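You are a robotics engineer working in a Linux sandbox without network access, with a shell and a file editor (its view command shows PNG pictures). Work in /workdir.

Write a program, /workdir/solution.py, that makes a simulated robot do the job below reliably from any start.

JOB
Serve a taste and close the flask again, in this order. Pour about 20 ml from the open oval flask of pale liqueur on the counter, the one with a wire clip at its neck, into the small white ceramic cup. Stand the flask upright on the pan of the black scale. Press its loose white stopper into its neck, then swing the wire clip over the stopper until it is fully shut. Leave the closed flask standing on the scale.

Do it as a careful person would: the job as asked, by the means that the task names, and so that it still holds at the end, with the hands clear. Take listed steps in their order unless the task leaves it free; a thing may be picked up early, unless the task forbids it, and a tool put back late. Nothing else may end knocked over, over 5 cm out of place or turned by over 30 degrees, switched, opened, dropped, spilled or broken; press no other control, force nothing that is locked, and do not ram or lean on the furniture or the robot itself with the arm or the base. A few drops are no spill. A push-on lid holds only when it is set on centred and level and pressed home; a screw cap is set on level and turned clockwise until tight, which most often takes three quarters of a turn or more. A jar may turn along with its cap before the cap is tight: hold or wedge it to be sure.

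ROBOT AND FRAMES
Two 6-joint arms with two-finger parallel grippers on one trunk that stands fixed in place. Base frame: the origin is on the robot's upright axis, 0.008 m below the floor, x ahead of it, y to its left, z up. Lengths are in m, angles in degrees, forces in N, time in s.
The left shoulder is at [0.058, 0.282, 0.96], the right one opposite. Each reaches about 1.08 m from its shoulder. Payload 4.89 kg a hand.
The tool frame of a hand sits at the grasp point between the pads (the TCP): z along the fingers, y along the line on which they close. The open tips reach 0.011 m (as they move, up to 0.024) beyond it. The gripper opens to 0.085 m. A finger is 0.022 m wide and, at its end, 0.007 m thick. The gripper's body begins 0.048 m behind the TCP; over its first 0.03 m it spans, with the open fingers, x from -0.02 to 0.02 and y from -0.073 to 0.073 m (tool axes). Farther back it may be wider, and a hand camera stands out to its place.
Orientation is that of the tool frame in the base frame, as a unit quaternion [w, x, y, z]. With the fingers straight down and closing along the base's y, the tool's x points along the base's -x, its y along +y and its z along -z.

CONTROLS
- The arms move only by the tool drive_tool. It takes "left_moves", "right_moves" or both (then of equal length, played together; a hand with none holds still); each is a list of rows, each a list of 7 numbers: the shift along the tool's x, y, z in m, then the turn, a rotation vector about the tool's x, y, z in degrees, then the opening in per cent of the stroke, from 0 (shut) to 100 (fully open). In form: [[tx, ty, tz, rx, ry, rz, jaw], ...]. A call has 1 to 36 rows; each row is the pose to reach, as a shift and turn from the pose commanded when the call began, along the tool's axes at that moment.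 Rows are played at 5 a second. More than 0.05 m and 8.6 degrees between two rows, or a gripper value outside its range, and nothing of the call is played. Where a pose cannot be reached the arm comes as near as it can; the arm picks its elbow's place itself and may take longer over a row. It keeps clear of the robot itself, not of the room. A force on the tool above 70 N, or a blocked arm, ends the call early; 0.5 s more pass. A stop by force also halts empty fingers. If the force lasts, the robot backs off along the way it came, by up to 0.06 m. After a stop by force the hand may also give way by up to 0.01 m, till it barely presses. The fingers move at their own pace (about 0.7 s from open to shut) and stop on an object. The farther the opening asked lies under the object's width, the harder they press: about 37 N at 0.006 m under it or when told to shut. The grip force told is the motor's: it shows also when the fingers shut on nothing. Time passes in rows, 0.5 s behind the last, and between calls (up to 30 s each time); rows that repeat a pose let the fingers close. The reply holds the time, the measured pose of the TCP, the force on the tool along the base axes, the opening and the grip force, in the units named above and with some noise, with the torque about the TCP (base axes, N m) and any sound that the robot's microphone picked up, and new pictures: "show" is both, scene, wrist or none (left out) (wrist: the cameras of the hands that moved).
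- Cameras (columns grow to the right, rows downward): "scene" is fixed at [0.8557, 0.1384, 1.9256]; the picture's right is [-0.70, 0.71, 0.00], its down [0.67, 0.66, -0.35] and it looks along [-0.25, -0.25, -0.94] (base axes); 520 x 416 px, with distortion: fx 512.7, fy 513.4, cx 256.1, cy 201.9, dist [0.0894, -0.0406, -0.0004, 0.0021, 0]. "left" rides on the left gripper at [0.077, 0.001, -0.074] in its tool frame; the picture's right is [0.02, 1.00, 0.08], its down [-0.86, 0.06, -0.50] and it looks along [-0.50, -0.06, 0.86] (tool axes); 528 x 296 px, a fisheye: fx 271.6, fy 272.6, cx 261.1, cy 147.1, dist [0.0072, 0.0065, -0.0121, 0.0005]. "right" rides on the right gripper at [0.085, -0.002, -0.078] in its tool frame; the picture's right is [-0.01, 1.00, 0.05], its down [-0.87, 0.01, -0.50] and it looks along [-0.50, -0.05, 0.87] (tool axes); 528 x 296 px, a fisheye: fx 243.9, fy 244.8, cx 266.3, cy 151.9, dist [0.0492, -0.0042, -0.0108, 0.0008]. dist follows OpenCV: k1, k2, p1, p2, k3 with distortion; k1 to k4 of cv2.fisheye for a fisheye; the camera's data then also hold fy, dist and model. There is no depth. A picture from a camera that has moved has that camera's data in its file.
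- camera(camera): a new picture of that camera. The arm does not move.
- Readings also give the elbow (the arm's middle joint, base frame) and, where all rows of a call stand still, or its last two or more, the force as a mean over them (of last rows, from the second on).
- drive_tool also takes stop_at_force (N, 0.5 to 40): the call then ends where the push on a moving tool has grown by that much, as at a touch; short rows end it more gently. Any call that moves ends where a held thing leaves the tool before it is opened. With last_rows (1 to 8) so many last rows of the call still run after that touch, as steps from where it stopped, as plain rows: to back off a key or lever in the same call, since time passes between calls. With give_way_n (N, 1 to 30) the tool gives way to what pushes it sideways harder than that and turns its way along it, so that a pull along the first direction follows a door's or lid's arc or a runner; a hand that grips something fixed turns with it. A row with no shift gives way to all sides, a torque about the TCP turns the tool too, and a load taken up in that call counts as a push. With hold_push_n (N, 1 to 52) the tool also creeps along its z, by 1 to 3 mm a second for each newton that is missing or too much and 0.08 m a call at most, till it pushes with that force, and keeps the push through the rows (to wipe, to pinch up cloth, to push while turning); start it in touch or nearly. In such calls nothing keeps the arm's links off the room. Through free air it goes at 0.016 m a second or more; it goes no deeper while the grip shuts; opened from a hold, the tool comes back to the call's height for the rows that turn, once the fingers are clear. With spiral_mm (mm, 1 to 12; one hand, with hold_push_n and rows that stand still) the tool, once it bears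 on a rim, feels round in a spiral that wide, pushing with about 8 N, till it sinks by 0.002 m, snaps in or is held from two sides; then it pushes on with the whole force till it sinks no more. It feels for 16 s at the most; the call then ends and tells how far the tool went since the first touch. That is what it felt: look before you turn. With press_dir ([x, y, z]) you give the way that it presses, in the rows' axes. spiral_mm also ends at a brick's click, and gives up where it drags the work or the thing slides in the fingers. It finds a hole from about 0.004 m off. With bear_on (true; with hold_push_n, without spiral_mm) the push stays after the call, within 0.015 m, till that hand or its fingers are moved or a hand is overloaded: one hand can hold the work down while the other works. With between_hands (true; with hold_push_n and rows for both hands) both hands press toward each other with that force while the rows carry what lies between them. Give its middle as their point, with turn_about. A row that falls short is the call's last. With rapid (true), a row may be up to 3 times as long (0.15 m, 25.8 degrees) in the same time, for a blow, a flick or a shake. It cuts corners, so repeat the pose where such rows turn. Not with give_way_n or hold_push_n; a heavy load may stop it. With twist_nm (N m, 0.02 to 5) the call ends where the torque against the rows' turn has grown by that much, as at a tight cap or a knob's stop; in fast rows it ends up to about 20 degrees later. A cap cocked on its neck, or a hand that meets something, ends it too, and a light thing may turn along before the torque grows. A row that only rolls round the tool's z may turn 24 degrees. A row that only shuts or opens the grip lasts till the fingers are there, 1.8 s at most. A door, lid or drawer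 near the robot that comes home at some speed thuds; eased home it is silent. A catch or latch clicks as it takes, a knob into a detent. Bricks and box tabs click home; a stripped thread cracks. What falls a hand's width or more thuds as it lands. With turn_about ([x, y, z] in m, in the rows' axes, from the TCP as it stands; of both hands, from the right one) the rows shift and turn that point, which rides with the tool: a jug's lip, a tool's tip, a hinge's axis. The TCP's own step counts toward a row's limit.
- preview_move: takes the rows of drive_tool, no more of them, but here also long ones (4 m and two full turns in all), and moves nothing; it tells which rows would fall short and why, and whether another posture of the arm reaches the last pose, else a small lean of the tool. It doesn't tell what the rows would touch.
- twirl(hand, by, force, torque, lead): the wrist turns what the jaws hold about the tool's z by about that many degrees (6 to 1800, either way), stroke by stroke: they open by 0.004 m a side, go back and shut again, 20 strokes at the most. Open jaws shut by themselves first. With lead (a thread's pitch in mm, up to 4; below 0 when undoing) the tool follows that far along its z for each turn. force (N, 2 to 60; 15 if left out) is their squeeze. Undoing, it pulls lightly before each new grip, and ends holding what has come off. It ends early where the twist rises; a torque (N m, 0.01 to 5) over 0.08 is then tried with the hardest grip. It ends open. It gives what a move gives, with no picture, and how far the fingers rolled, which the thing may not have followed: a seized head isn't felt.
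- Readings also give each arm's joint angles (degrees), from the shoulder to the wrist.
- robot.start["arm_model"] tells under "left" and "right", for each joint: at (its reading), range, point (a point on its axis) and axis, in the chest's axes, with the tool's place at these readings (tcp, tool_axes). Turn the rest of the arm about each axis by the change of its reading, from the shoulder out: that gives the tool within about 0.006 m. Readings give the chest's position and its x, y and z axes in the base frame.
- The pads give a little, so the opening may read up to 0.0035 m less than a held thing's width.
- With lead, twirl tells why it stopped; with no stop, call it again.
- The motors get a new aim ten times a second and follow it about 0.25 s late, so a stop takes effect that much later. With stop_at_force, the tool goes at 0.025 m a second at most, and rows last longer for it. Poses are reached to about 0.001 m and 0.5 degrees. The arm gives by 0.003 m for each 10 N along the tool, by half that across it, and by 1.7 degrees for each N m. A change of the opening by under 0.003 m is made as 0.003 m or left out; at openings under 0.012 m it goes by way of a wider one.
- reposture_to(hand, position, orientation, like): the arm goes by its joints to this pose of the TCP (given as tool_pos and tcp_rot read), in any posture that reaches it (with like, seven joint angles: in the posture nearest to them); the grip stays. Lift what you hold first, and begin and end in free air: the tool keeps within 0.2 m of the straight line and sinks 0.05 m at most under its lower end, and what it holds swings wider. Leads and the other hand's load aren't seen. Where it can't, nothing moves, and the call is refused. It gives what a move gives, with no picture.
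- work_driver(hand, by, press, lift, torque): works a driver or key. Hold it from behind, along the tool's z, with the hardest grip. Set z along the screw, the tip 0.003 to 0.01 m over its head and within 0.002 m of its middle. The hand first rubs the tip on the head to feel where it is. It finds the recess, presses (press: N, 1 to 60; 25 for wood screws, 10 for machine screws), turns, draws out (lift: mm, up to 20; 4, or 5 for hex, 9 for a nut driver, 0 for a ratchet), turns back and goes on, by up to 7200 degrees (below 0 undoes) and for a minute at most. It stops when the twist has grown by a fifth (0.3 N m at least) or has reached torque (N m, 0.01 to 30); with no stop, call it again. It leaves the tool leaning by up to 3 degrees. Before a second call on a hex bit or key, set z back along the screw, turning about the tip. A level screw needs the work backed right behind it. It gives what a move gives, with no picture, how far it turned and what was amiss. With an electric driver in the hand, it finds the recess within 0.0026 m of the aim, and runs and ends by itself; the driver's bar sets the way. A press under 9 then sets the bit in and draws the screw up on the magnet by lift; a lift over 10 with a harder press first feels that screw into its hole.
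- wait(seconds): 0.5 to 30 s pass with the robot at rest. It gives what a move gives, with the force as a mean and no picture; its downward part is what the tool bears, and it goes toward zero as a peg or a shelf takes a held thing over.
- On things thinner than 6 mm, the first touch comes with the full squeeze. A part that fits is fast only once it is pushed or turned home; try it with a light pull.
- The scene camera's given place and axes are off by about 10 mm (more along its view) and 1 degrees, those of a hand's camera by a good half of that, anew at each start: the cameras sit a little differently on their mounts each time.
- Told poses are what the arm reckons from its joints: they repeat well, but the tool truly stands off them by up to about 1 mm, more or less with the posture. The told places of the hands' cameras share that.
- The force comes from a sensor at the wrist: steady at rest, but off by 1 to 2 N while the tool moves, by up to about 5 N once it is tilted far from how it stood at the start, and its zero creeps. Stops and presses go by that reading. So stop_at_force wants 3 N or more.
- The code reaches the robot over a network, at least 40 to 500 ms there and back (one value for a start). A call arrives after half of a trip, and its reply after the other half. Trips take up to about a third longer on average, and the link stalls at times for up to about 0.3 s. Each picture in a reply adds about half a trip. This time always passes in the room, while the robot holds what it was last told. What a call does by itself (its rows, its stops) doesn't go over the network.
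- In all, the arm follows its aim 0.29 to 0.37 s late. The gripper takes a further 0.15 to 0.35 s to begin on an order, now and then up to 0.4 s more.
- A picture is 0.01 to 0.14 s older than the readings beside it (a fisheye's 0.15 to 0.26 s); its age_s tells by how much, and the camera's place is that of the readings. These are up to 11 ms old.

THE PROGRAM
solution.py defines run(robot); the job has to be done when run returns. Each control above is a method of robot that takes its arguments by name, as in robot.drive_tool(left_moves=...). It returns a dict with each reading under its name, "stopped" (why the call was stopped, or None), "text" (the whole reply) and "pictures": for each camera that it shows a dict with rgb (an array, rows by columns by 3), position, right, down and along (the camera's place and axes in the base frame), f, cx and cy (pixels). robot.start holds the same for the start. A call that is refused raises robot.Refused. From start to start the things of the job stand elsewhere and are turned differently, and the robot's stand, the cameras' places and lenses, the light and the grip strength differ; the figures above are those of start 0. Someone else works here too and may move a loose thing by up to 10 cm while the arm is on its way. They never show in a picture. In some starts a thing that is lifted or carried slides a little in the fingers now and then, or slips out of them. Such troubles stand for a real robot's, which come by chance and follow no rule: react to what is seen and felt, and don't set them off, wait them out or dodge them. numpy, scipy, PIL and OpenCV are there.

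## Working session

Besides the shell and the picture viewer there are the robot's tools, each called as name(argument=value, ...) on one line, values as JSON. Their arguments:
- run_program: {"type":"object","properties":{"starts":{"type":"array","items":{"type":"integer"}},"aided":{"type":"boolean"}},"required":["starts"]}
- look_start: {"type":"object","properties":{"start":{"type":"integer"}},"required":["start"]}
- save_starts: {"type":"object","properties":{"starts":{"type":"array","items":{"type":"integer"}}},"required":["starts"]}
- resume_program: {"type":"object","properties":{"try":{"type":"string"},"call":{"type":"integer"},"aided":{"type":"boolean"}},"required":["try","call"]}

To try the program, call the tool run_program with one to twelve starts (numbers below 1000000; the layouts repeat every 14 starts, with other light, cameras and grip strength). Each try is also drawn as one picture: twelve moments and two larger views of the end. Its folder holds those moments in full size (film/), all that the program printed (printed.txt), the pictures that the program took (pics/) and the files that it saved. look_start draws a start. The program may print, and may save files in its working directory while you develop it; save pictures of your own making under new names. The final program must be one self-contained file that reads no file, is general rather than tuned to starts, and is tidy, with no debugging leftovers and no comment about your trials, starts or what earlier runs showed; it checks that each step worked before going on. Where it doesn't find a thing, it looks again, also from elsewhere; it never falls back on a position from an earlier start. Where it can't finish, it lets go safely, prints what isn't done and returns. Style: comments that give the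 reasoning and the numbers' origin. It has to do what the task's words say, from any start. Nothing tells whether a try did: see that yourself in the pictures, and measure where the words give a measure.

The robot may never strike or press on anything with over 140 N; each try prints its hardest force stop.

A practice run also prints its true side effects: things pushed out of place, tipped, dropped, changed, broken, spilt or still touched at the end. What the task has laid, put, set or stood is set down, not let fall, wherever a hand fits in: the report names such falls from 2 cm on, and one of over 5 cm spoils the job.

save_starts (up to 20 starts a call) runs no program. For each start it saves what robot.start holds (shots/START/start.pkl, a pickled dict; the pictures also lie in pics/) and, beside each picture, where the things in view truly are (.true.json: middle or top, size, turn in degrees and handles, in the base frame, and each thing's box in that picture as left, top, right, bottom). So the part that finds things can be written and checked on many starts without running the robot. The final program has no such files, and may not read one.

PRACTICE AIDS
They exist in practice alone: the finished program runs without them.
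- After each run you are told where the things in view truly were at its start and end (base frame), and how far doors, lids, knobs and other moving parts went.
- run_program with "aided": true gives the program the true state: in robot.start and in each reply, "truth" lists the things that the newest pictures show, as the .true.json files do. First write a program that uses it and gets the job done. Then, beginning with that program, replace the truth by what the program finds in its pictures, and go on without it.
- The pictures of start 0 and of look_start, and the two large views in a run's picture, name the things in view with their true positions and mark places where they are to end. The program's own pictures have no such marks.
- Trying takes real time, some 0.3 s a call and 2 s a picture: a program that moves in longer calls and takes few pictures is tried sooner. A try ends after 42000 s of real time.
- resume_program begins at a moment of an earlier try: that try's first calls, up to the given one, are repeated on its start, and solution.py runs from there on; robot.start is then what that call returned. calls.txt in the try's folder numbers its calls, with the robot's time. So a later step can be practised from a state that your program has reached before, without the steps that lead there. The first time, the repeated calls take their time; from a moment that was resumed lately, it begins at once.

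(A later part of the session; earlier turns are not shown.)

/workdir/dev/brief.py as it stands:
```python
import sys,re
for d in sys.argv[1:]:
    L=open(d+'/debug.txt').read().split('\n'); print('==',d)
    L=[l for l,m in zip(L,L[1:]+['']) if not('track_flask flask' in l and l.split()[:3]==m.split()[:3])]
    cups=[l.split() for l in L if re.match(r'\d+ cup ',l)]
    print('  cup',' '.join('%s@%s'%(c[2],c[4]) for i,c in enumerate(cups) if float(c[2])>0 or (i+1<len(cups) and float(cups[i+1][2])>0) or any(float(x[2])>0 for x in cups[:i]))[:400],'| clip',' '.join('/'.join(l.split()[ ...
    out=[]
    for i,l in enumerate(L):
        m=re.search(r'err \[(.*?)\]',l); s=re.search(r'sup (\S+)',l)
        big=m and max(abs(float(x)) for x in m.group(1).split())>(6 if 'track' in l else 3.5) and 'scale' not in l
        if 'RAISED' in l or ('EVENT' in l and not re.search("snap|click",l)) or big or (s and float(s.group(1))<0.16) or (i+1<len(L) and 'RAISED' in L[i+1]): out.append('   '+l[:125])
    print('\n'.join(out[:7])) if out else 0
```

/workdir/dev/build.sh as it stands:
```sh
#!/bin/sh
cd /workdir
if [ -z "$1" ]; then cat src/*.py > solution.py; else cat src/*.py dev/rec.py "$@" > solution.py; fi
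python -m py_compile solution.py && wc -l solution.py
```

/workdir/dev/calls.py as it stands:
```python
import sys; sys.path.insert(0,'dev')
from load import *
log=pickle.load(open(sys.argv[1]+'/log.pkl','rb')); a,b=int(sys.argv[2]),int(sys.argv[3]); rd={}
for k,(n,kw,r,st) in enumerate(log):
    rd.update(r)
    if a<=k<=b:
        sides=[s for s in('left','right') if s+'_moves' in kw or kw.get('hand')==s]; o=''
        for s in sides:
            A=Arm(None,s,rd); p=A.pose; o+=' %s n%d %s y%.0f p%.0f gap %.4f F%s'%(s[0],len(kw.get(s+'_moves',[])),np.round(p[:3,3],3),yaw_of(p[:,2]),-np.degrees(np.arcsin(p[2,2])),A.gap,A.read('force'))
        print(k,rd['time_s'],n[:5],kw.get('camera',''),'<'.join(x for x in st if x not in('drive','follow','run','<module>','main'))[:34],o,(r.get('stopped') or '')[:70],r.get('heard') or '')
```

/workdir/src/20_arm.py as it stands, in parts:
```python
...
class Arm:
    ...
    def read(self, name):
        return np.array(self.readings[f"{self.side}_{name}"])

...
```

run_program(starts=[43,44,46,47,48], aided=true)

```text
start 43: the program ran to its end; ended at 582 s after 235 calls; force stops 0; side effects: stock clip/cap is still touched; picture: runs/030_start43/film.png
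truly, at the start (base frame, m): large clip top flask middle [0.665, 0.025, 0.942], turned -28.0 degrees; ceramic tasting cup middle [0.849, 0.042, 0.88], turned 112.0 degrees; kitchen scale pan top [0.885, -0.254, 0.869], turned -73.0 degrees; wire clip middle [0.653, 0.002, 1.009], turned to 85.0 degrees (shut 0.0, open 85.0); kitchen scale tare button middle [0.802, -0.337, 0.87], slid to -0.0 (shut 0.0, open 0.002)
truly, at the end (base frame, m): large clip top flask middle [0.86, -0.232, 0.96], turned -38.0 degrees; ceramic tasting cup middle [0.849, 0.042, 0.88], turned 112.0 degrees; wire clip middle [0.844, -0.253, 1.027], turned to 85.0 degrees (shut 0.0, open 85.0); bottle stopper middle [0.853, -0.238, 1.086], turned 117.0 degrees; kitchen scale middle [0.867, -0.259, 0.86], turned -73.0 degrees; kitchen scale tare button middle [0.802, -0.337, 0.87], slid to -0.0 (shut 0.0, open 0.002); funnel middle [0.995, -0.402, 0.913], turned -18.0 degrees; screw cap middle [0.916, -0.536, 1.01], turned -76.0 degrees; empty refill bottle middle [0.916, -0.536, 0.933], turned -76.0 degrees; certificate card middle [0.988, 0.027, 0.851], its own corners [[0.947, 0.089, 0.851], [0.954, -0.038, 0.851], [1.03, -0.034, 0.851], [1.023, 0.093, 0.851]], 100% lying open; measuring jug middle [1.137, -0.451, 0.923], turned 73.0 degrees; ink pad middle [1.15, -0.077, 0.859], turned -98.0 degrees; screw cap middle [0.941, -0.662, 1.01], turned -91.0 degrees
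truly, parts that move: wire clip turns from 0 (shut) to 85 (open) degrees: 85 at the start, 85 to 85 on the way, 85 at the end; kitchen scale tare button slides from 0 (shut) to 2 (open) mm: -0 at the start, -0 to -0 on the way, -0 at the end; top base unit drawer slides from 0 (shut) to 475 (open) mm: 0 at the start, 0 to 0 on the way, 0 at the end; second base unit drawer slides from 0 (shut) to 475 (open) mm: 0 at the start, 0 to 0 on the way, 0 at the end; second top base unit drawer slides from 0 (shut) to 475 (open) mm: 0 at the start, 0 to 0 on the way, 0 at the end
Trouble: test drop.
The stopper has slipped out of the fingers.
Trouble: row 1 steps farther than a row can; nothing moved.
Trouble: the right hand finds no free way.
Trouble: the right hand finds no free way.
Trouble: the right hand finds no free way.
Trouble: the right hand finds no free way.
Trouble: the right hand finds no free way.
Trouble: the right hand finds no free way.
Trouble: the right hand finds no free way.
Trouble: the right hand finds no free way.
Not done: pressing the stopper in, shutting the clip, leaving the closed flask.

start 44: the program ran to its end; ended at 354 s after 143 calls; force stops 0; side effects: none; picture: runs/030_start44/film.png
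truly, at the start (base frame, m): large clip top flask middle [0.811, -0.103, 0.949], turned -110.0 degrees; ceramic tasting cup middle [0.676, 0.021, 0.888], turned -44.0 degrees; kitchen scale pan top [0.796, -0.368, 0.876], turned -99.0 degrees; wire clip middle [0.786, -0.095, 1.017], turned to 85.0 degrees (shut 0.0, open 85.0)
truly, at the end (base frame, m): large clip top flask middle [0.809, -0.106, 0.949], turned -110.0 degrees; ceramic tasting cup middle [0.674, 0.015, 0.888], turned -44.0 degrees; kitchen scale pan top [0.796, -0.368, 0.876], turned -99.0 degrees; wire clip middle [0.785, -0.097, 1.017], turned to 85.0 degrees (shut 0.0, open 85.0); kitchen scale tare button middle [0.684, -0.405, 0.877], slid to -0.0 (shut 0.0, open 0.002); kitchen scale middle [0.778, -0.365, 0.867], turned -99.0 degrees
truly, parts that move: wire clip turns from 0 (shut) to 85 (open) degrees: 85 at the start, 85 to 85 on the way, 85 at the end; kitchen scale tare button slides from 0 (shut) to 2 (open) mm: -0 at the start, -0 to -0 on the way, -0 at the end; top base unit drawer slides from 0 (shut) to 475 (open) mm: 0 at the start, 0 to 0 on the way, 0 at the end
Trouble: the cup is not where it was.
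Trouble: the level in the cup can't be read.
Trouble: the level in the cup can't be read.
Trouble: the level in the cup can't be read.
Trouble: the level in the cup can't be read.
Not done: pouring the taste, standing the flask on the scale, pressing the stopper in, shutting the clip, leaving the closed flask.

start 46: the program ran to its end; ended at 60 s after 25 calls; force stops 0; side effects: none; picture: runs/030_start46/film.png
truly, at the start (base frame, m): large clip top flask middle [0.856, -0.079, 0.941], turned 95.0 degrees; ceramic tasting cup middle [0.735, 0.159, 0.879], turned -97.0 degrees; kitchen scale pan top [0.825, -0.227, 0.868], turned -105.0 degrees; wire clip middle [0.882, -0.077, 1.008], turned to 85.0 degrees (shut 0.0, open 85.0); kitchen scale tare button middle [0.71, -0.252, 0.869], slid to -0.0 (shut 0.0, open 0.002)
truly, at the end (base frame, m): large clip top flask middle [0.856, -0.079, 0.941], turned 95.0 degrees; ceramic tasting cup middle [0.735, 0.159, 0.879], turned -97.0 degrees; kitchen scale pan top [0.825, -0.227, 0.868], turned -105.0 degrees; wire clip middle [0.882, -0.077, 1.008], turned to 85.0 degrees (shut 0.0, open 85.0); kitchen scale tare button middle [0.71, -0.252, 0.869], slid to -0.0 (shut 0.0, open 0.002)
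truly, parts that move: wire clip turns from 0 (shut) to 85 (open) degrees: 85 at the start, 85 to 85 on the way, 85 at the end; kitchen scale tare button slides from 0 (shut) to 2 (open) mm: -0 at the start, -0 to -0 on the way, -0 at the end; top base unit drawer slides from 0 (shut) to 475 (open) mm: 0 at the start, 0 to 0 on the way, 0 at the end
^^^^^^^^^^
  File "solution.py", line 1439, in pour
    pour, lookout = self.hold_flask_for(plan_pour)
                    ~~~~~~~~~~~~~~~~~~~^^^^^^^^^^^
  File "solution.py", line 1358, in hold_flask_for
    self.lift_flask(choose_grip(self.room, purpose))
                    ~~~~~~~~~~~^^^^^^^^^^^^^^^^^^^^
  File "solution.py", line 1259, in choose_grip
    merit = merit and merit * planner(room, grip, lifted(grip, flask.pose))[0]
                              ~~~~~~~^^^^^^^^^^^^^^^^^^^^^^^^^^^^^^^^^^^^^^
  File "solution.py", line 1232, in plan_rest
    poses.append((margin * (1 - abs(y)), pose))
                                    ^
NameError: name 'y' is not defined. Did you mean: 'Y'?

start 47: the program ran to its end; ended at 1170 s after 356 calls; force stops 0; side effects: stock clip/cap tipped; picture: runs/030_start47/film.png
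truly, at the start (base frame, m): large clip top flask middle [0.746, 0.111, 0.948], turned 113.0 degrees; ceramic tasting cup middle [0.712, 0.303, 0.886], turned 45.0 degrees; kitchen scale pan top [0.886, -0.159, 0.875], turned -70.0 degrees; wire clip middle [0.77, 0.121, 1.015], turned to 85.0 degrees (shut 0.0, open 85.0)
truly, at the end (base frame, m): large clip top flask middle [0.86, -0.141, 0.966], turned 146.0 degrees; ceramic tasting cup middle [0.712, 0.303, 0.886], turned 45.0 degrees; kitchen scale pan top [0.886, -0.159, 0.875], turned -70.0 degrees; wire clip middle [0.874, -0.12, 1.033], turned to 85.0 degrees (shut 0.0, open 85.0)
truly, parts that move: wire clip turns from 0 (shut) to 85 (open) degrees: 85 at the start, 85 to 85 on the way, 85 at the end; top base unit drawer slides from 0 (shut) to 475 (open) mm: 0 at the start, 0 to 0 on the way, 0 at the end; kitchen scale tare button slides from 0 (shut) to 2 (open) mm: -0 at the start, -0 to -0 on the way, -0 at the end; second base unit drawer slides from 0 (shut) to 475 (open) mm: 0 at the start, 0 to 0 on the way, 0 at the end
Trouble: test drop.
The stopper has slipped out of the fingers.
Trouble: a move of the right hand ended early (stopped in row 13 (right hand): the held thing left the tool; the commanded pose is now the measured one).
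The stopper has slipped out of the fingers.
Trouble: a move of the right hand ended early (stopped in row 23 (right hand): the held thing left the tool; the commanded pose is now the measured one).
The stopper has slipped out of the fingers.
Trouble: the stopper is not where it was.
Trouble: the right hand has no room at the stopper.
Not done: pressing the stopper in, shutting the clip, leaving the closed flask.

start 48: the program ran to its end; ended at 48 s after 25 calls; force stops 0; side effects: none; picture: runs/030_start48/film.png
truly, at the start (base frame, m): large clip top flask middle [0.778, 0.259, 0.936], turned 66.0 degrees; ceramic tasting cup middle [0.805, 0.381, 0.874], turned -30.0 degrees; kitchen scale pan top [0.843, -0.099, 0.863], turned -73.0 degrees; wire clip middle [0.802, 0.249, 1.003], turned to 85.0 degrees (shut 0.0, open 85.0)
truly, at the end (base frame, m): large clip top flask middle [0.778, 0.259, 0.936], turned 66.0 degrees; ceramic tasting cup middle [0.805, 0.381, 0.874], turned -30.0 degrees; kitchen scale pan top [0.843, -0.099, 0.863], turned -73.0 degrees; wire clip middle [0.802, 0.249, 1.003], turned to 85.0 degrees (shut 0.0, open 85.0)
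truly, parts that move: wire clip turns from 0 (shut) to 85 (open) degrees: 85 at the start, 85 to 85 on the way, 85 at the end; top base unit drawer slides from 0 (shut) to 475 (open) mm: 0 at the start, 0 to 0 on the way, 0 at the end; kitchen scale tare button slides from 0 (shut) to 2 (open) mm: -0 at the start, -0 to -0 on the way, -0 at the end; second top base unit drawer slides from 0 (shut) to 475 (open) mm: 0 at the start, 0 to 0 on the way, 0 at the end
^^^^^^^^^^
  File "solution.py", line 1439, in pour
    pour, lookout = self.hold_flask_for(plan_pour)
                    ~~~~~~~~~~~~~~~~~~~^^^^^^^^^^^
  File "solution.py", line 1358, in hold_flask_for
    self.lift_flask(choose_grip(self.room, purpose))
                    ~~~~~~~~~~~^^^^^^^^^^^^^^^^^^^^
  File "solution.py", line 1259, in choose_grip
    merit = merit and merit * planner(room, grip, lifted(grip, flask.pose))[0]
                              ~~~~~~~^^^^^^^^^^^^^^^^^^^^^^^^^^^^^^^^^^^^^^
  File "solution.py", line 1232, in plan_rest
    poses.append((margin * (1 - abs(y)), pose))
                                    ^
NameError: name 'y' is not defined. Did you mean: 'Y'?
```

```bash
cd /workdir && export OMP_NUM_THREADS=1; sed -i 's/(1 - abs(y)), pose/(1 - abs(place[1])), pose/' src/60_plan.py; cat > dev/lint.py <<'E'
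import dis,builtins,sys,ast,re,glob
src=''.join(open(f).read() for f in sorted(glob.glob('/workdir/src/*.py'))); g={}; code=compile(src,'s','exec'); exec(code,g)
def walk(c):
    for i in dis.get_instructions(c):
        if i.opname=='LOAD_GLOBAL' and i.argval not in g and not hasattr(builtins,i.argval): print('UNDEFINED',i.argval,c.co_name)
    for k in c.co_consts:
        if hasattr(k,'co_code'): walk(k)
walk(code)
tree=ast.parse(src)
names={n.name for n in ast.walk(tree) if isinstance(n,(ast.FunctionDef,ast.ClassDef))}|{k for k in g if not k.startswith('__')}
for n in names:
    if len(re.findall(r'\b%s\b'%n,src))<2 and n!='run': print('UNUSED',n)
for f in ast.walk(tree):
    if isinstance(f,ast.FunctionDef):
        N=[n for n in ast.walk(f) if isinstance(n,ast.Name)]
        for n in {n.id for n in N if isinstance(n.ctx,ast.Store)}-{n.id for n in N if isinstance(n.ctx,ast.Load)}-{'_'}: print('UNUSED LOCAL',n,f.name)
stored={n.attr for n in ast.walk(tree) if isinstance(n,ast.Attribute) and isinstance(n.ctx,ast.Store)}|names
for n in ast.walk(tree):
    if isinstance(n,ast.Attribute) and isinstance(n.value,ast.Name) and n.value.id in('self','room','arm','job') and n.attr not in stored: print('NO ATTR',n.attr,n.lineno)
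L=[i+1 for i,l in enumerate(src.split('\n')) if len(l)>100]; print(len(L),'long lines')
E
echo 'python dev/lint.py' >> dev/build.sh; python dev/lint.py; python dev/brief.py runs/030_start4{3,4,7}; sed -n '/STEP plug/,$p' runs/030_start43/debug.txt | cut -c1-140 | head -30; python dev/calls.py runs/030_start43 222 232 | cut -c1-170
```

```text
14 long lines
== runs/030_start43
  cup 0.0@80.4 4.0@82.6 5.9@82.7 12.8@83.9 13.7@82.0 15.1@82.7 16.7@83.2 19.4@83.1 18.5@82.5 20.5@83.0 20.5@0.3 | clip 
   126 confirm stopper sup 0.56 moved 0.3 0.0 err [0.9 0.5 0.8] tilt 0.0/0
   133 plug RAISED Trouble('test drop')
   225 plug stopper sup 0.45 moved 6.6 0.0 err [ 0.2  0.5 -6.2] tilt 0.3/0
   229 plug RAISED Refused('row 1 steps farther than a row can; nothing moved')
   229 STEP recover
   230 recover RAISED Trouble('the right hand finds no free way')
   230 STEP stand
== runs/030_start44
  cup 0.0@70.4 5.1@72.2 | clip 
   53 track_flask flask sup 0.35 moved 3.0 1.3 err [-16.   -2.3   1.5] tilt 55.8/60
   55 track_flask flask sup 0.20 moved 0.1 0.0 err [-14.9  -4.4   4.3] tilt 61.8/68
   57 track_flask flask sup 0.24 moved 2.4 0.5 err [-11.4  -5.8   5. ] tilt 66.2/71
   59 track_flask flask sup 0.23 moved 0.4 0.2 err [-9.6 -5.9  5.1] tilt 71.3/76
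   61 track_flask flask sup 0.33 moved 3.0 0.9 err [ 0.1 -0.7  0.8] tilt 77.4/78
   64 read_cup RAISED Trouble('the cup is not where it was')
   85 STEP fill_cup
== runs/030_start47
  cup 0.0@80.6 5.0@82.8 7.8@82.3 12.8@83.1 17.4@82.0 17.1@80.2 19.2@81.0 20.7@80.9 21.0@0.0 | clip 
   128 confirm stopper sup 0.55 moved 0.5 0.0 err [ 0.5 -1.  -0.5] tilt 0.0/0
   135 plug RAISED Trouble('test drop')
   257 EVENT ['travel', 'face_flask'] thud stopped in row 13 (right hand): the held thing left the tool; the commanded pose is n
   257 plug RAISED Trouble('a move of the right hand ended early (stopped in row 13 (right hand): the held thing left the tool; 
   296 EVENT ['travel', 'lay_stopper'] None stopped in row 23 (right hand): the held thing left the tool; the commanded pose is 
   296 plug RAISED Trouble('a move of the right hand ended early (stopped in row 23 (right hand): the held thing left the tool; 
   311 find stopper sup 0.47 size 0.993 err [-1.2  0.6 -3.6] tilt 0.0/90
111 STEP plug
111 STEP stand
119 lie 0 yaw -1 sup 0.47 true 0 [0.879, -0.044, 0.859] [ 0.879 -0.043  0.851]
123 confirm stopper sup 0.59 moved 1.0 0.0 err [0.9 0.2 0.8] tilt 0.0/0
126 confirm stopper sup 0.56 moved 0.3 0.0 err [0.9 0.5 0.8] tilt 0.0/0
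133 plug RAISED Trouble('test drop')
133 STEP recover
147 find stopper sup 0.52 size 0.998 err [-2.4 -0.4  0.8] tilt 0.0/180
147 STEP plug
147 STEP stand
156 lie 180 yaw 4 sup 0.36 true 180 [0.906, -0.072, 0.859] [ 0.907 -0.072  0.851]
160 confirm stopper sup 0.49 moved 0.0 0.0 err [ 1.2 -0.2  0.8] tilt 0.0/180
163 confirm stopper sup 0.44 moved 0.3 0.0 err [1.5 0.  0.8] tilt 0.0/180
180 lie 90 yaw 89 sup 0.31 true 90 [0.674, 0.015, 0.863] [0.675 0.018 0.851]
184 confirm stopper sup 0.38 moved 0.8 0.0 err [ 0.   2.5 -3.2] tilt 0.0/90
187 confirm stopper sup 0.33 moved 0.7 0.0 err [ 0.6  3.  -3.2] tilt 0.0/90
204 lie 0 yaw 2 sup 0.50 true 0 [0.679, 0.018, 0.859] [0.68  0.019 0.851]
208 confirm stopper sup 0.58 moved 0.4 0.0 err [1.1 0.5 0.8] tilt 0.0/0
211 confirm stopper sup 0.57 moved 0.3 0.0 err [1.4 0.6 0.8] tilt 0.0/0
221 confirm flask sup 0.32 moved 0.8 0.4 err [-0.5 -1.6 -0.2] tilt 0.0/0 yaw -0.6
225 flask_held flask sup 0.28 moved 1.3 0.1 err [ 0.3  0.4 -0.2] tilt 0.0/0 yaw -0.7
225 plug stopper sup 0.45 moved 6.6 0.0 err [ 0.2  0.5 -6.2] tilt 0.3/0
229 plug RAISED Refused('row 1 steps farther than a row can; nothing moved')
229 STEP recover
230 recover RAISED Trouble('the right hand finds no free way')
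230 STEP plug
230 STEP stand
230 plug RAISED Trouble('the right hand finds no free way')
230 STEP recover
231 recover RAISED Trouble('the right hand finds no free way')
222 552.4 drive  move<flask_held<__enter__<plug<suc  l n7 [ 0.85  -0.226  0.968] y-39 p-0 gap 0.0608 F[-0.8 -0.6 -3.1]  
223 554.3 drive  grip<clasp<flask_held<__enter__<pl  l n3 [ 0.85  -0.226  0.968] y-39 p-0 gap 0.0428 F[-0.8 -0.6 -3.1]  
224 556.2 drive  grip<clasp<flask_held<__enter__<pl  l n3 [ 0.85  -0.226  0.969] y-39 p-0 gap 0.0328 F[-1.3 -0.8 -3.1]  
225 556.2 camer right look<flask_held<__enter__<plug<suc   
226 563.6 drive  move<press_stopper<plug<succeeds<_  r n36 [ 0.854 -0.241  1.106] y108 p60 gap 0.0232 F[-0.8  0.6 -1.2]  
227 565.4 drive  grip<flask_held<__exit__<plug<succ  l n3 [ 0.85  -0.226  0.969] y-39 p-0 gap 0.0380 F[-1.  -0.7 -3.1]  
228 567.3 drive  grip<flask_held<__exit__<plug<succ  l n3 [ 0.85  -0.226  0.969] y-39 p-0 gap 0.0600 F[-1.1 -0.7 -3.1]  
229 569.4 drive  move<flask_held<__exit__<plug<succ  l n7 [ 0.787 -0.176  0.969] y-39 p-0 gap 0.0600 F[-0.8 -1.3 -2.8]  
230 571.0 drive  grip<recover<succeeds<_main  r n3 [ 0.854 -0.242  1.106] y108 p60 gap 0.0232 F[-0.7  0.6 -1.2]  
231 572.5 drive  grip<recover<succeeds<_main  r n3 [ 0.854 -0.242  1.106] y108 p60 gap 0.0232 F[-0.8  0.6 -1.2]  
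232 574.0 drive  grip<recover<succeeds<_main  r n3 [ 0.854 -0.242  1.106] y108 p60 gap 0.0232 F[-0.8  0.5 -1.1]  
```

```bash
cd /workdir && export OMP_NUM_THREADS=1; sed -n '/STEP plug/,$p' runs/030_start47/debug.txt | grep -v STEP | cut -c1-130 | head -40; grep -v ' cup [0-9]' runs/030_start44/debug.txt | cut -c1-130 | head -30
```

```text
121 lie 0 yaw 2 sup 0.51 true 0 [0.864, 0.011, 0.866] [0.863 0.011 0.857]
125 confirm stopper sup 0.63 moved 1.0 0.0 err [-0.  -1.  -0.5] tilt 0.0/0
128 confirm stopper sup 0.55 moved 0.5 0.0 err [ 0.5 -1.  -0.5] tilt 0.0/0
135 plug RAISED Trouble('test drop')
153 find stopper sup 0.50 size 0.993 err [-1.4 -2.8 -0.6] tilt 0.0/180
163 lie 180 yaw 3 sup 0.36 true 180 [0.874, 0.0, 0.866] [0.874 0.    0.857]
167 confirm stopper sup 0.49 moved 1.9 0.0 err [ 1.4 -0.1 -0.5] tilt 0.0/180
170 confirm stopper sup 0.46 moved 0.0 0.0 err [ 1.4 -0.2 -0.5] tilt 0.0/180
191 lie 90 yaw 89 sup 0.33 true 90 [0.741, 0.173, 0.868] [0.741 0.175 0.857]
195 confirm stopper sup 0.23 moved 1.3 0.0 err [ 1.   3.1 -2.5] tilt 0.0/90
198 confirm stopper sup 0.31 moved 0.3 0.0 err [ 1.   2.9 -2.5] tilt 0.0/90
218 lie 49 yaw 93 sup 0.38 true 52 [0.741, 0.181, 0.867] [0.741 0.183 0.857]
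222 confirm stopper sup 0.51 moved 1.0 0.0 err [ 0.9  2.1 -1.5] tilt 0.0/52
225 confirm stopper sup 0.49 moved 0.3 0.0 err [ 1.2  2.1 -1.5] tilt 0.0/52
245 lie 0 yaw 1 sup 0.49 true 0 [0.74, 0.177, 0.866] [0.741 0.176 0.857]
249 confirm stopper sup 0.61 moved 0.9 0.0 err [ 1.5 -0.8 -0.5] tilt 0.0/0
252 confirm stopper sup 0.55 moved 0.8 0.0 err [ 1.7 -0.1 -0.5] tilt 0.0/0
257 EVENT ['travel', 'face_flask'] thud stopped in row 13 (right hand): the held thing left the tool; the commanded pose is now th
257 plug RAISED Trouble('a move of the right hand ended early (stopped in row 13 (right hand): the held thing left the tool; the c
274 find stopper sup 0.46 size 0.985 err [-1.1 -2.2 -0.6] tilt 0.0/180
284 lie 180 yaw 4 sup 0.37 true 180 [0.797, 0.094, 0.866] [0.797 0.094 0.857]
288 confirm stopper sup 0.54 moved 2.0 0.0 err [ 1.8  0.1 -0.5] tilt 0.0/180
291 confirm stopper sup 0.48 moved 0.0 0.0 err [ 1.8  0.  -0.5] tilt 0.0/180
296 EVENT ['travel', 'lay_stopper'] None stopped in row 23 (right hand): the held thing left the tool; the commanded pose is now t
296 plug RAISED Trouble('a move of the right hand ended early (stopped in row 23 (right hand): the held thing left the tool; the c
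311 find stopper sup 0.47 size 0.993 err [-1.2  0.6 -3.6] tilt 0.0/90
327 lie 90 yaw -178 sup 0.01 true 90 [0.831, 0.248, 0.869] [0.742 0.18  0.857]
327 plug RAISED Trouble('the stopper is not where it was')
345 find stopper sup 0.46 size 0.997 err [-1.3  0.6 -3.5] tilt 0.0/90
356 lie 90 yaw 101 sup 0.41 true 90 [0.831, 0.248, 0.869] [0.83  0.25  0.857]
356 plug RAISED Trouble('the right hand has no room at the stopper')
25 find flask sup 0.33 size 0.998 err [-0.5 -0.4  0. ] tilt 0.0/0 yaw 0.1
25 find cup sup 0.45 size 1.000 err [-0.6 -0.2 -0.8] tilt 0.0/0
25 find stopper sup 0.56 size 1.000 err [-0.9  0.5 -0.3] tilt 0.0/0
25 find scale sup 0.50 size 0.998 err [0.7 0.4 0.2] tilt 0.0/0
25 STEP pour
30 confirm flask sup 0.32 moved 0.4 0.0 err [-0.1 -0.5  0. ] tilt 0.0/0 yaw 0.2
33 confirm flask sup 0.33 moved 0.3 0.2 err [ 0.1 -0.7  0. ] tilt 0.0/0 yaw 0.0
44 track_flask flask sup 0.28 moved 0.3 0.1 err [ 0.2  1.5 -1.5] tilt 1.2/0 yaw 0.3
49 confirm cup sup 0.60 moved 0.0 0.0 err [-0.6 -0.2 -0.8] tilt 0.0/0
49 STEP fill_cup
51 track_flask flask sup 0.29 moved 0.8 0.7 err [ 0.8 -1.   0.6] tilt 54.7/56
53 track_flask flask sup 0.35 moved 3.0 1.3 err [-16.   -2.3   1.5] tilt 55.8/60
55 track_flask flask sup 0.20 moved 0.1 0.0 err [-14.9  -4.4   4.3] tilt 61.8/68
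57 track_flask flask sup 0.24 moved 2.4 0.5 err [-11.4  -5.8   5. ] tilt 66.2/71
59 track_flask flask sup 0.23 moved 0.4 0.2 err [-9.6 -5.9  5.1] tilt 71.3/76
61 track_flask flask sup 0.33 moved 3.0 0.9 err [ 0.1 -0.7  0.8] tilt 77.4/78
64 read_cup RAISED Trouble('the cup is not where it was')
66 STEP recover
80 find cup sup 0.55 size 1.000 err [-0.8 -0.4 -0.8] tilt 0.0/0
80 STEP pour
85 confirm cup sup 0.60 moved 0.4 0.0 err [-0.5 -0.1 -0.8] tilt 0.0/0
85 STEP fill_cup
87 read_cup RAISED Trouble("the level in the cup can't be read")
89 STEP recover
92 STEP pour
97 confirm cup sup 0.60 moved 0.0 0.0 err [-0.5 -0.1 -0.8] tilt 0.0/0
97 STEP fill_cup
99 read_cup RAISED Trouble("the level in the cup can't be read")
101 STEP recover
103 STEP pour
```

```bash
cd /workdir && ls && wc -l src/*.py && cat src/10_head.py src/20_arm.py
```

```text
__pycache__
dev
pics
runs
shots
solution.py
src
src_bak2
src_bak3
start0
  105 src/10_head.py
  206 src/20_arm.py
  171 src/30_view.py
  318 src/40_things.py
  212 src/50_room.py
  310 src/60_plan.py
  453 src/70_job.py
 1775 total
"""Serve a 20 ml taste from the clip-top flask, stand the flask on the scale and close it.

1. Both hands photograph the counter. The pictures calibrate the camera mounts, give the
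   counter's height and show where flask, cup, stopper, scale and other things stand.
2. One hand rolls the flask over the cup while the other hand's camera reads the level in it.
3. The flask is stood on the pan and let go.
4. The left hand steadies the flask, which tips at a touch. The right hand presses the stopper
   in till it snaps, swings the clip up and presses it home till it clicks.

Lengths are in m, angles in degrees, forces in N. A pose is a 4 x 4 matrix in the base frame.
"""
import functools
import itertools
import math
from collections import namedtuple
from contextlib import contextmanager, suppress
from types import SimpleNamespace

import cv2
import numpy as np
from scipy import ndimage
from scipy.optimize import least_squares
from scipy.spatial.distance import cdist
from scipy.spatial.transform import Rotation

X, Y, UP = np.eye(3)


class Trouble(Exception):
    """A step cannot be done; the text says why."""


def best_of(rated):
    """The choice with the highest merit among pairs of merit and choice; None if there is none."""
    return max(rated, key=lambda pair: pair[0], default=(0, None))[1]


# ------------------------------------------------------------------------------------ geometry

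def unit(v):
    return v / np.maximum(np.linalg.norm(v, axis=-1, keepdims=True), 1e-12)


def heading(yaw):
    return np.array([math.cos(math.radians(yaw)), math.sin(math.radians(yaw)), 0.0])


def yaw_of(v):
    return math.degrees(math.atan2(v[1], v[0]))


def make_pose(place=(0, 0, 0), rotation=(0, 0, 0)):
    """Pose from a place and a rotation vector in degrees."""
    pose = np.eye(4)
    pose[:3, :3] = cv2.Rodrigues(np.radians(np.asarray(rotation, float)))[0]
    pose[:3, 3] = place
    return pose


def apply(pose, points):
    return np.asarray(points) @ pose[:3, :3].T + pose[:3, 3]


def shifted(pose, by):
    return make_pose(by) @ pose


def step_between(a, b):
    """Shift and rotation vector that lead from pose a to pose b, along a's axes."""
    step = np.linalg.inv(a) @ b
    return step[:3, 3], Rotation.from_matrix(step[:3, :3]).as_rotvec(degrees=True)


def apart(a, b):
    """Distance and angle between two poses."""
    return tuple(float(np.linalg.norm(v)) for v in step_between(a, b))


def tool_pose(place, yaw, pitch):
    """Fingers towards `yaw` and `pitch` below level, closing level, the camera on top."""
    along = heading(yaw) * math.cos(math.radians(pitch)) - UP * math.sin(math.radians(pitch))
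    closing = heading(yaw - 90)
    pose = make_pose(place)
    pose[:3, :3] = np.column_stack([np.cross(closing, along), closing, along])
    return pose


def backed(pose, distance):
    """The tool pose drawn back along its fingers."""
    return pose @ make_pose((0, 0, -distance))


def eased(rows):
    """Shares of a way, soft at both ends, none farther than 1/rows from the one before."""
    count = max(1, math.ceil(rows * math.pi / 2))
    return (1 - np.cos(np.pi * np.arange(1, count + 1) / count)) / 2


def straight(a, b, pace):
    """One pose per row along the line from a to b, at most `pace` (m, degrees) apart."""
    shift, turn = step_between(a, b)
    rows = max(np.linalg.norm(shift) / pace[0], np.linalg.norm(turn) / pace[1])
    return [a @ make_pose(shift * share, turn * share) for share in eased(rows)]


# ---------------------------------------------------------------------------------------- arms

# Links, read off robot.start["arm_model"]: upper arm, forearm, the wrist's offset from the
# arm's plane, the link between the last two joints, and from the last joint to the TCP.
UPPER, FORE, OFFSET, WRIST, HAND = 0.425, 0.392, 0.134, 0.100, 0.242
SHOULDER = np.array([0.06, 0.42, 0.96])          # the left one; the right one is its mirror image
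# The joints' ranges, cut where the elbow would meet the trunk (2nd) and the hand the wrist (5th).
JOINT_LOW = np.array([-170, -47, 2, -66, -152, -175])
JOINT_HIGH = np.array([170, 112, 164, 273, 152, 175])
STROKE, FINGER_WIDTH = 0.085, 0.022
TIP = 0.023                                      # finger tips beyond the TCP when nearly shut

# Most that one row moves and turns (the limits are 0.05 m and 8.6 degrees).
BRISK, CALM, SLOW = (0.044, 7.5), (0.022, 4.5), (0.008, 2.5)
NOTHING = np.zeros((0, 4))                       # an empty set of spheres


def hand_spheres(gap):
    """Spheres (x, y, z, radius) that cover a hand, in its tool frame. The camera's is the last."""
    tip = TIP - 0.012 * (gap / STROKE) ** 2      # the tips draw back as the fingers open
    half = gap / 2
    finger = [(0.005, half + 0.005, tip - 0.007, 0.008), (-0.005, half + 0.005, tip - 0.007, 0.008),
              (0, half + 0.008, tip - 0.02, 0.013), (0, half + 0.01, tip - 0.036, 0.015),
              (0, half + 0.016, tip - 0.054, 0.02), (0, 0.044 + gap / 10, -0.066, 0.022)]
    body = [(0, 0, z, 0.052) for z in np.linspace(-0.1, -0.27, 6)] + [(0.087, 0, -0.092, 0.03)]
    return np.array(finger + [(x, -y, z, r) for x, y, z, r in finger] + body)


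def placed(pose, spheres):
    return np.column_stack([apply(pose, spheres[:, :3]), spheres[:, 3]])


def gap_between(a, b):
    """Least distance between two sets of spheres."""
    return float((cdist(a[:, :3], b[:, :3]) - a[:, None, 3] - b[None, :, 3]).min(initial=1.0))


def unblocked(eye, points, spheres):
    """Which points have none of the spheres between them and the eye."""
    ways, centres = unit(points - eye)[..., None, :], spheres[:, :3] - eye
    beyond = (centres * ways).sum(axis=-1) > np.linalg.norm(points - eye, axis=-1)[..., None]
    return (beyond | (np.linalg.norm(np.cross(centres, ways), axis=-1) > spheres[:, 3])).all(axis=-1)


class Arm:
    """One arm: its newest readings, its geometry and its plain moves.

    The wrist has two postures. 'Flipped' (fifth joint below 0) keeps the wrist above a level
    hand, as a grip from the side needs; the other one reaches farther with the fingers down.
    """

    def __init__(self, robot, side, readings):
        self.robot, self.side, self.readings = robot, side, readings
        self.sign = 1 if side == "right" else -1
        self.shoulder = SHOULDER * (1, -self.sign, 1)
        self.opening = STROKE                    # the opening asked for
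        self.load = NOTHING                      # spheres round what it holds, in the tool frame
        self.barred = np.zeros((0, 6))           # joint angles at which it has fallen short
        # Beside the trunk and short of the counter, at the height where the hands start.
        self.home = tool_pose((0.48, -0.32 * self.sign, 1.2), 25 * self.sign, 25)

    def read(self, name):
        return np.array(self.readings[f"{self.side}_{name}"])

    @property
    def pose(self):
        pose = make_pose(self.read("tool_pos"))
        pose[:3, :3] = Rotation.from_quat(np.roll(self.read("tcp_rot"), -1)).as_matrix()
        return pose

    @property
    def joints(self):
        return np.delete(self.read("joint angles"), 2)      # the third reading is a dummy

    @property
    def flipped(self):
        return bool(self.joints[4] < 0)

    @property
    def gap(self):
        return float(self.read("finger_gap"))

    def solve(self, pose, flipped):
        """Joint angles for a tool pose with the elbow up, or None where it is out of reach."""
        along = pose[:3, 2]
        wrist = pose[:3, 3] - HAND * along - self.shoulder
        radius = math.hypot(wrist[0], wrist[1])
        if radius < 1.2 * OFFSET:
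            return None
        pan = yaw_of(wrist) - math.degrees(math.asin(self.sign * OFFSET / radius))
        ahead, left = heading(pan), heading(pan + 90)
        link = unit(ahead * along[2] - UP * (along @ ahead)) * (1 if flipped else -1)
        far, high = (wrist - WRIST * link) @ ahead, (wrist - WRIST * link)[2]
        cosine = (far ** 2 + high ** 2 - UPPER ** 2 - FORE ** 2) / (2 * UPPER * FORE)
        if abs(cosine) > 1:
            return None
        elbow = math.acos(cosine)
        lift = math.atan2(far, high) - math.atan2(FORE * math.sin(elbow), UPPER + FORE * cosine)
        bend = lift + elbow + math.pi / 2 - math.atan2(link @ ahead, link[2])
        swing = math.acos(np.clip(self.sign * along @ left, -1, 1)) * (-1 if flipped else 1)
        roll = self.sign * math.atan2(link @ pose[:3, 1], -link @ pose[:3, 0])
        joints = np.degrees([math.radians(self.sign * pan), lift, elbow, bend, swing, roll])
        joints[3] = (joints[3] + 76) % 360 - 76              # its range is -66 to 273
        return joints

    def chain(self, joints):
        """Tool pose at these joint angles, and spheres that cover the arm's links."""
        lift, elbow, bend, swing, roll = np.radians(joints[1:])
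        ahead, left = heading(self.sign * joints[0]), heading(self.sign * joints[0] + 90)
        upper, fore, link = (ahead * math.sin(a) + UP * math.cos(a) for a in
                             (lift, lift + elbow, lift + elbow + math.pi / 2 - bend))
        aside = self.sign * OFFSET * left
        knee = self.shoulder + UPPER * upper
        end = knee + FORE * fore
        along = self.sign * left * math.cos(swing) - np.cross(link, left) * math.sin(swing)
        across = -link * math.cos(roll) - self.sign * np.cross(along, link) * math.sin(roll)
        pose = make_pose(end + aside + WRIST * link + HAND * along)
        pose[:3, :3] = np.column_stack([across, np.cross(along, across), along])
        spheres = [(*(knee + aside - 0.1 * k * upper), 0.07) for k in range(3)]
        spheres += [(*(end - 0.065 * k * fore), 0.056) for k in range(7)]
        spheres += [(*(end + share * aside), 0.054) for share in (-0.2, 0.5)]
        spheres += [(*(end + aside + length * link), 0.054) for length in (-0.025, 0.02, 0.06)]
        return pose, np.array(spheres)

    def spheres(self, joints=None, gap=None, load=None):
        """Spheres round links, hand and load; what is left out is taken as it is now."""
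        pose, links = self.chain(self.joints if joints is None else joints)
        carried = [hand_spheres(self.gap if gap is None else gap),
                   self.load if load is None else load]
        return np.vstack([links, placed(pose, np.vstack(carried))])

    @staticmethod
    def leeway(joints):
        """Degrees left to the nearest joint limit, to a straight elbow or a straight wrist."""
        if joints is None:
            return -90.0
        return float(min((joints - JOINT_LOW).min(), (JOINT_HIGH - joints).min(),
                         (joints[2] - 12) / 2, abs(joints[4]) - 8))

    def swing(self, a, b, pace):
        """Like straight(), but with all joints turning evenly, which gets round their limits."""
        first, last = self.solve(a, self.flipped), self.solve(b, self.flipped)
        if first is None or last is None:
            return straight(a, b, pace)
        poses = [self.chain(joints)[0] for joints in np.linspace(first, last, 11)]
        rows = 11 * max(max(np.divide(apart(*pair), pace)) for pair in zip(poses, poses[1:]))
        return [self.chain(first + (last - first) * share)[0] for share in eased(rows)]

    def note(self, reply):
        self.readings.update(reply)
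        self.readings["sounds so far"] += f" {reply.get('heard') or ''}"
        return reply

    def times_heard(self, sound):
        return self.readings["sounds so far"].count(sound)

    def row(self, shift=(0, 0, 0), turn=(0, 0, 0)):
        return [float(v) for v in (*shift, *turn, 100 * self.opening / STROKE)]

    def drive(self, rows, **options):
        return self.note(self.robot.drive_tool(**{f"{self.side}_moves": rows}, **options))

    def follow(self, poses, aim=None, **options):
        """Play poses as rows. With stop_at_force, tells whether the hand touched something;
        without, any stop is a Trouble.

        Rows count from the commanded pose. Where that is known, `aim` gives it, which is
        steadier than the reading by up to half a degree."""
        while poses:
            here = self.pose if aim is None else aim
            rows = [self.row(*step_between(here, pose)) for pose in poses[:36]]
            stopped, played = self.drive(rows, **options)["stopped"], len(rows)
            if stopped and "left the tool" in stopped and not len(self.load):
                # The fingers have only come free of something that both touched.
                played = 1 + np.argmin([apart(self.pose, pose)[0] for pose in poses[:36]])
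            elif stopped and "stop_at_force" in options:
                return True
            elif stopped:
                raise Trouble(f"a move of the {self.side} hand ended early ({stopped})")
            poses, aim = poses[played:], None
        return False

    def move(self, pose, pace=CALM, **options):
        # The last pose is repeated: the arm lags by 0.37 s and a picture is up to 0.26 s old.
        return self.follow(straight(self.pose, pose, pace) + [pose], **options)

    def nudge(self, by, pace=SLOW, **options):
        return self.move(shifted(self.pose, by), pace, **options)

    def grip(self, opening):
        self.opening = opening
        self.drive([self.row()] * 3)
        return self.gap

    def force(self):
        """The force on the tool at rest, as a mean."""
        self.note(self.robot.wait(seconds=0.6))
        return self.read("mean force")

    def reposture(self, pose, flipped):
        quaternion = np.roll(Rotation.from_matrix(pose[:3, :3]).as_quat(), 1)
        self.note(self.robot.reposture_to(
            hand=self.side, position=pose[:3, 3].tolist(), orientation=quaternion.tolist(),
            like=np.insert(self.solve(pose, flipped), 2, 0).tolist()))
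```

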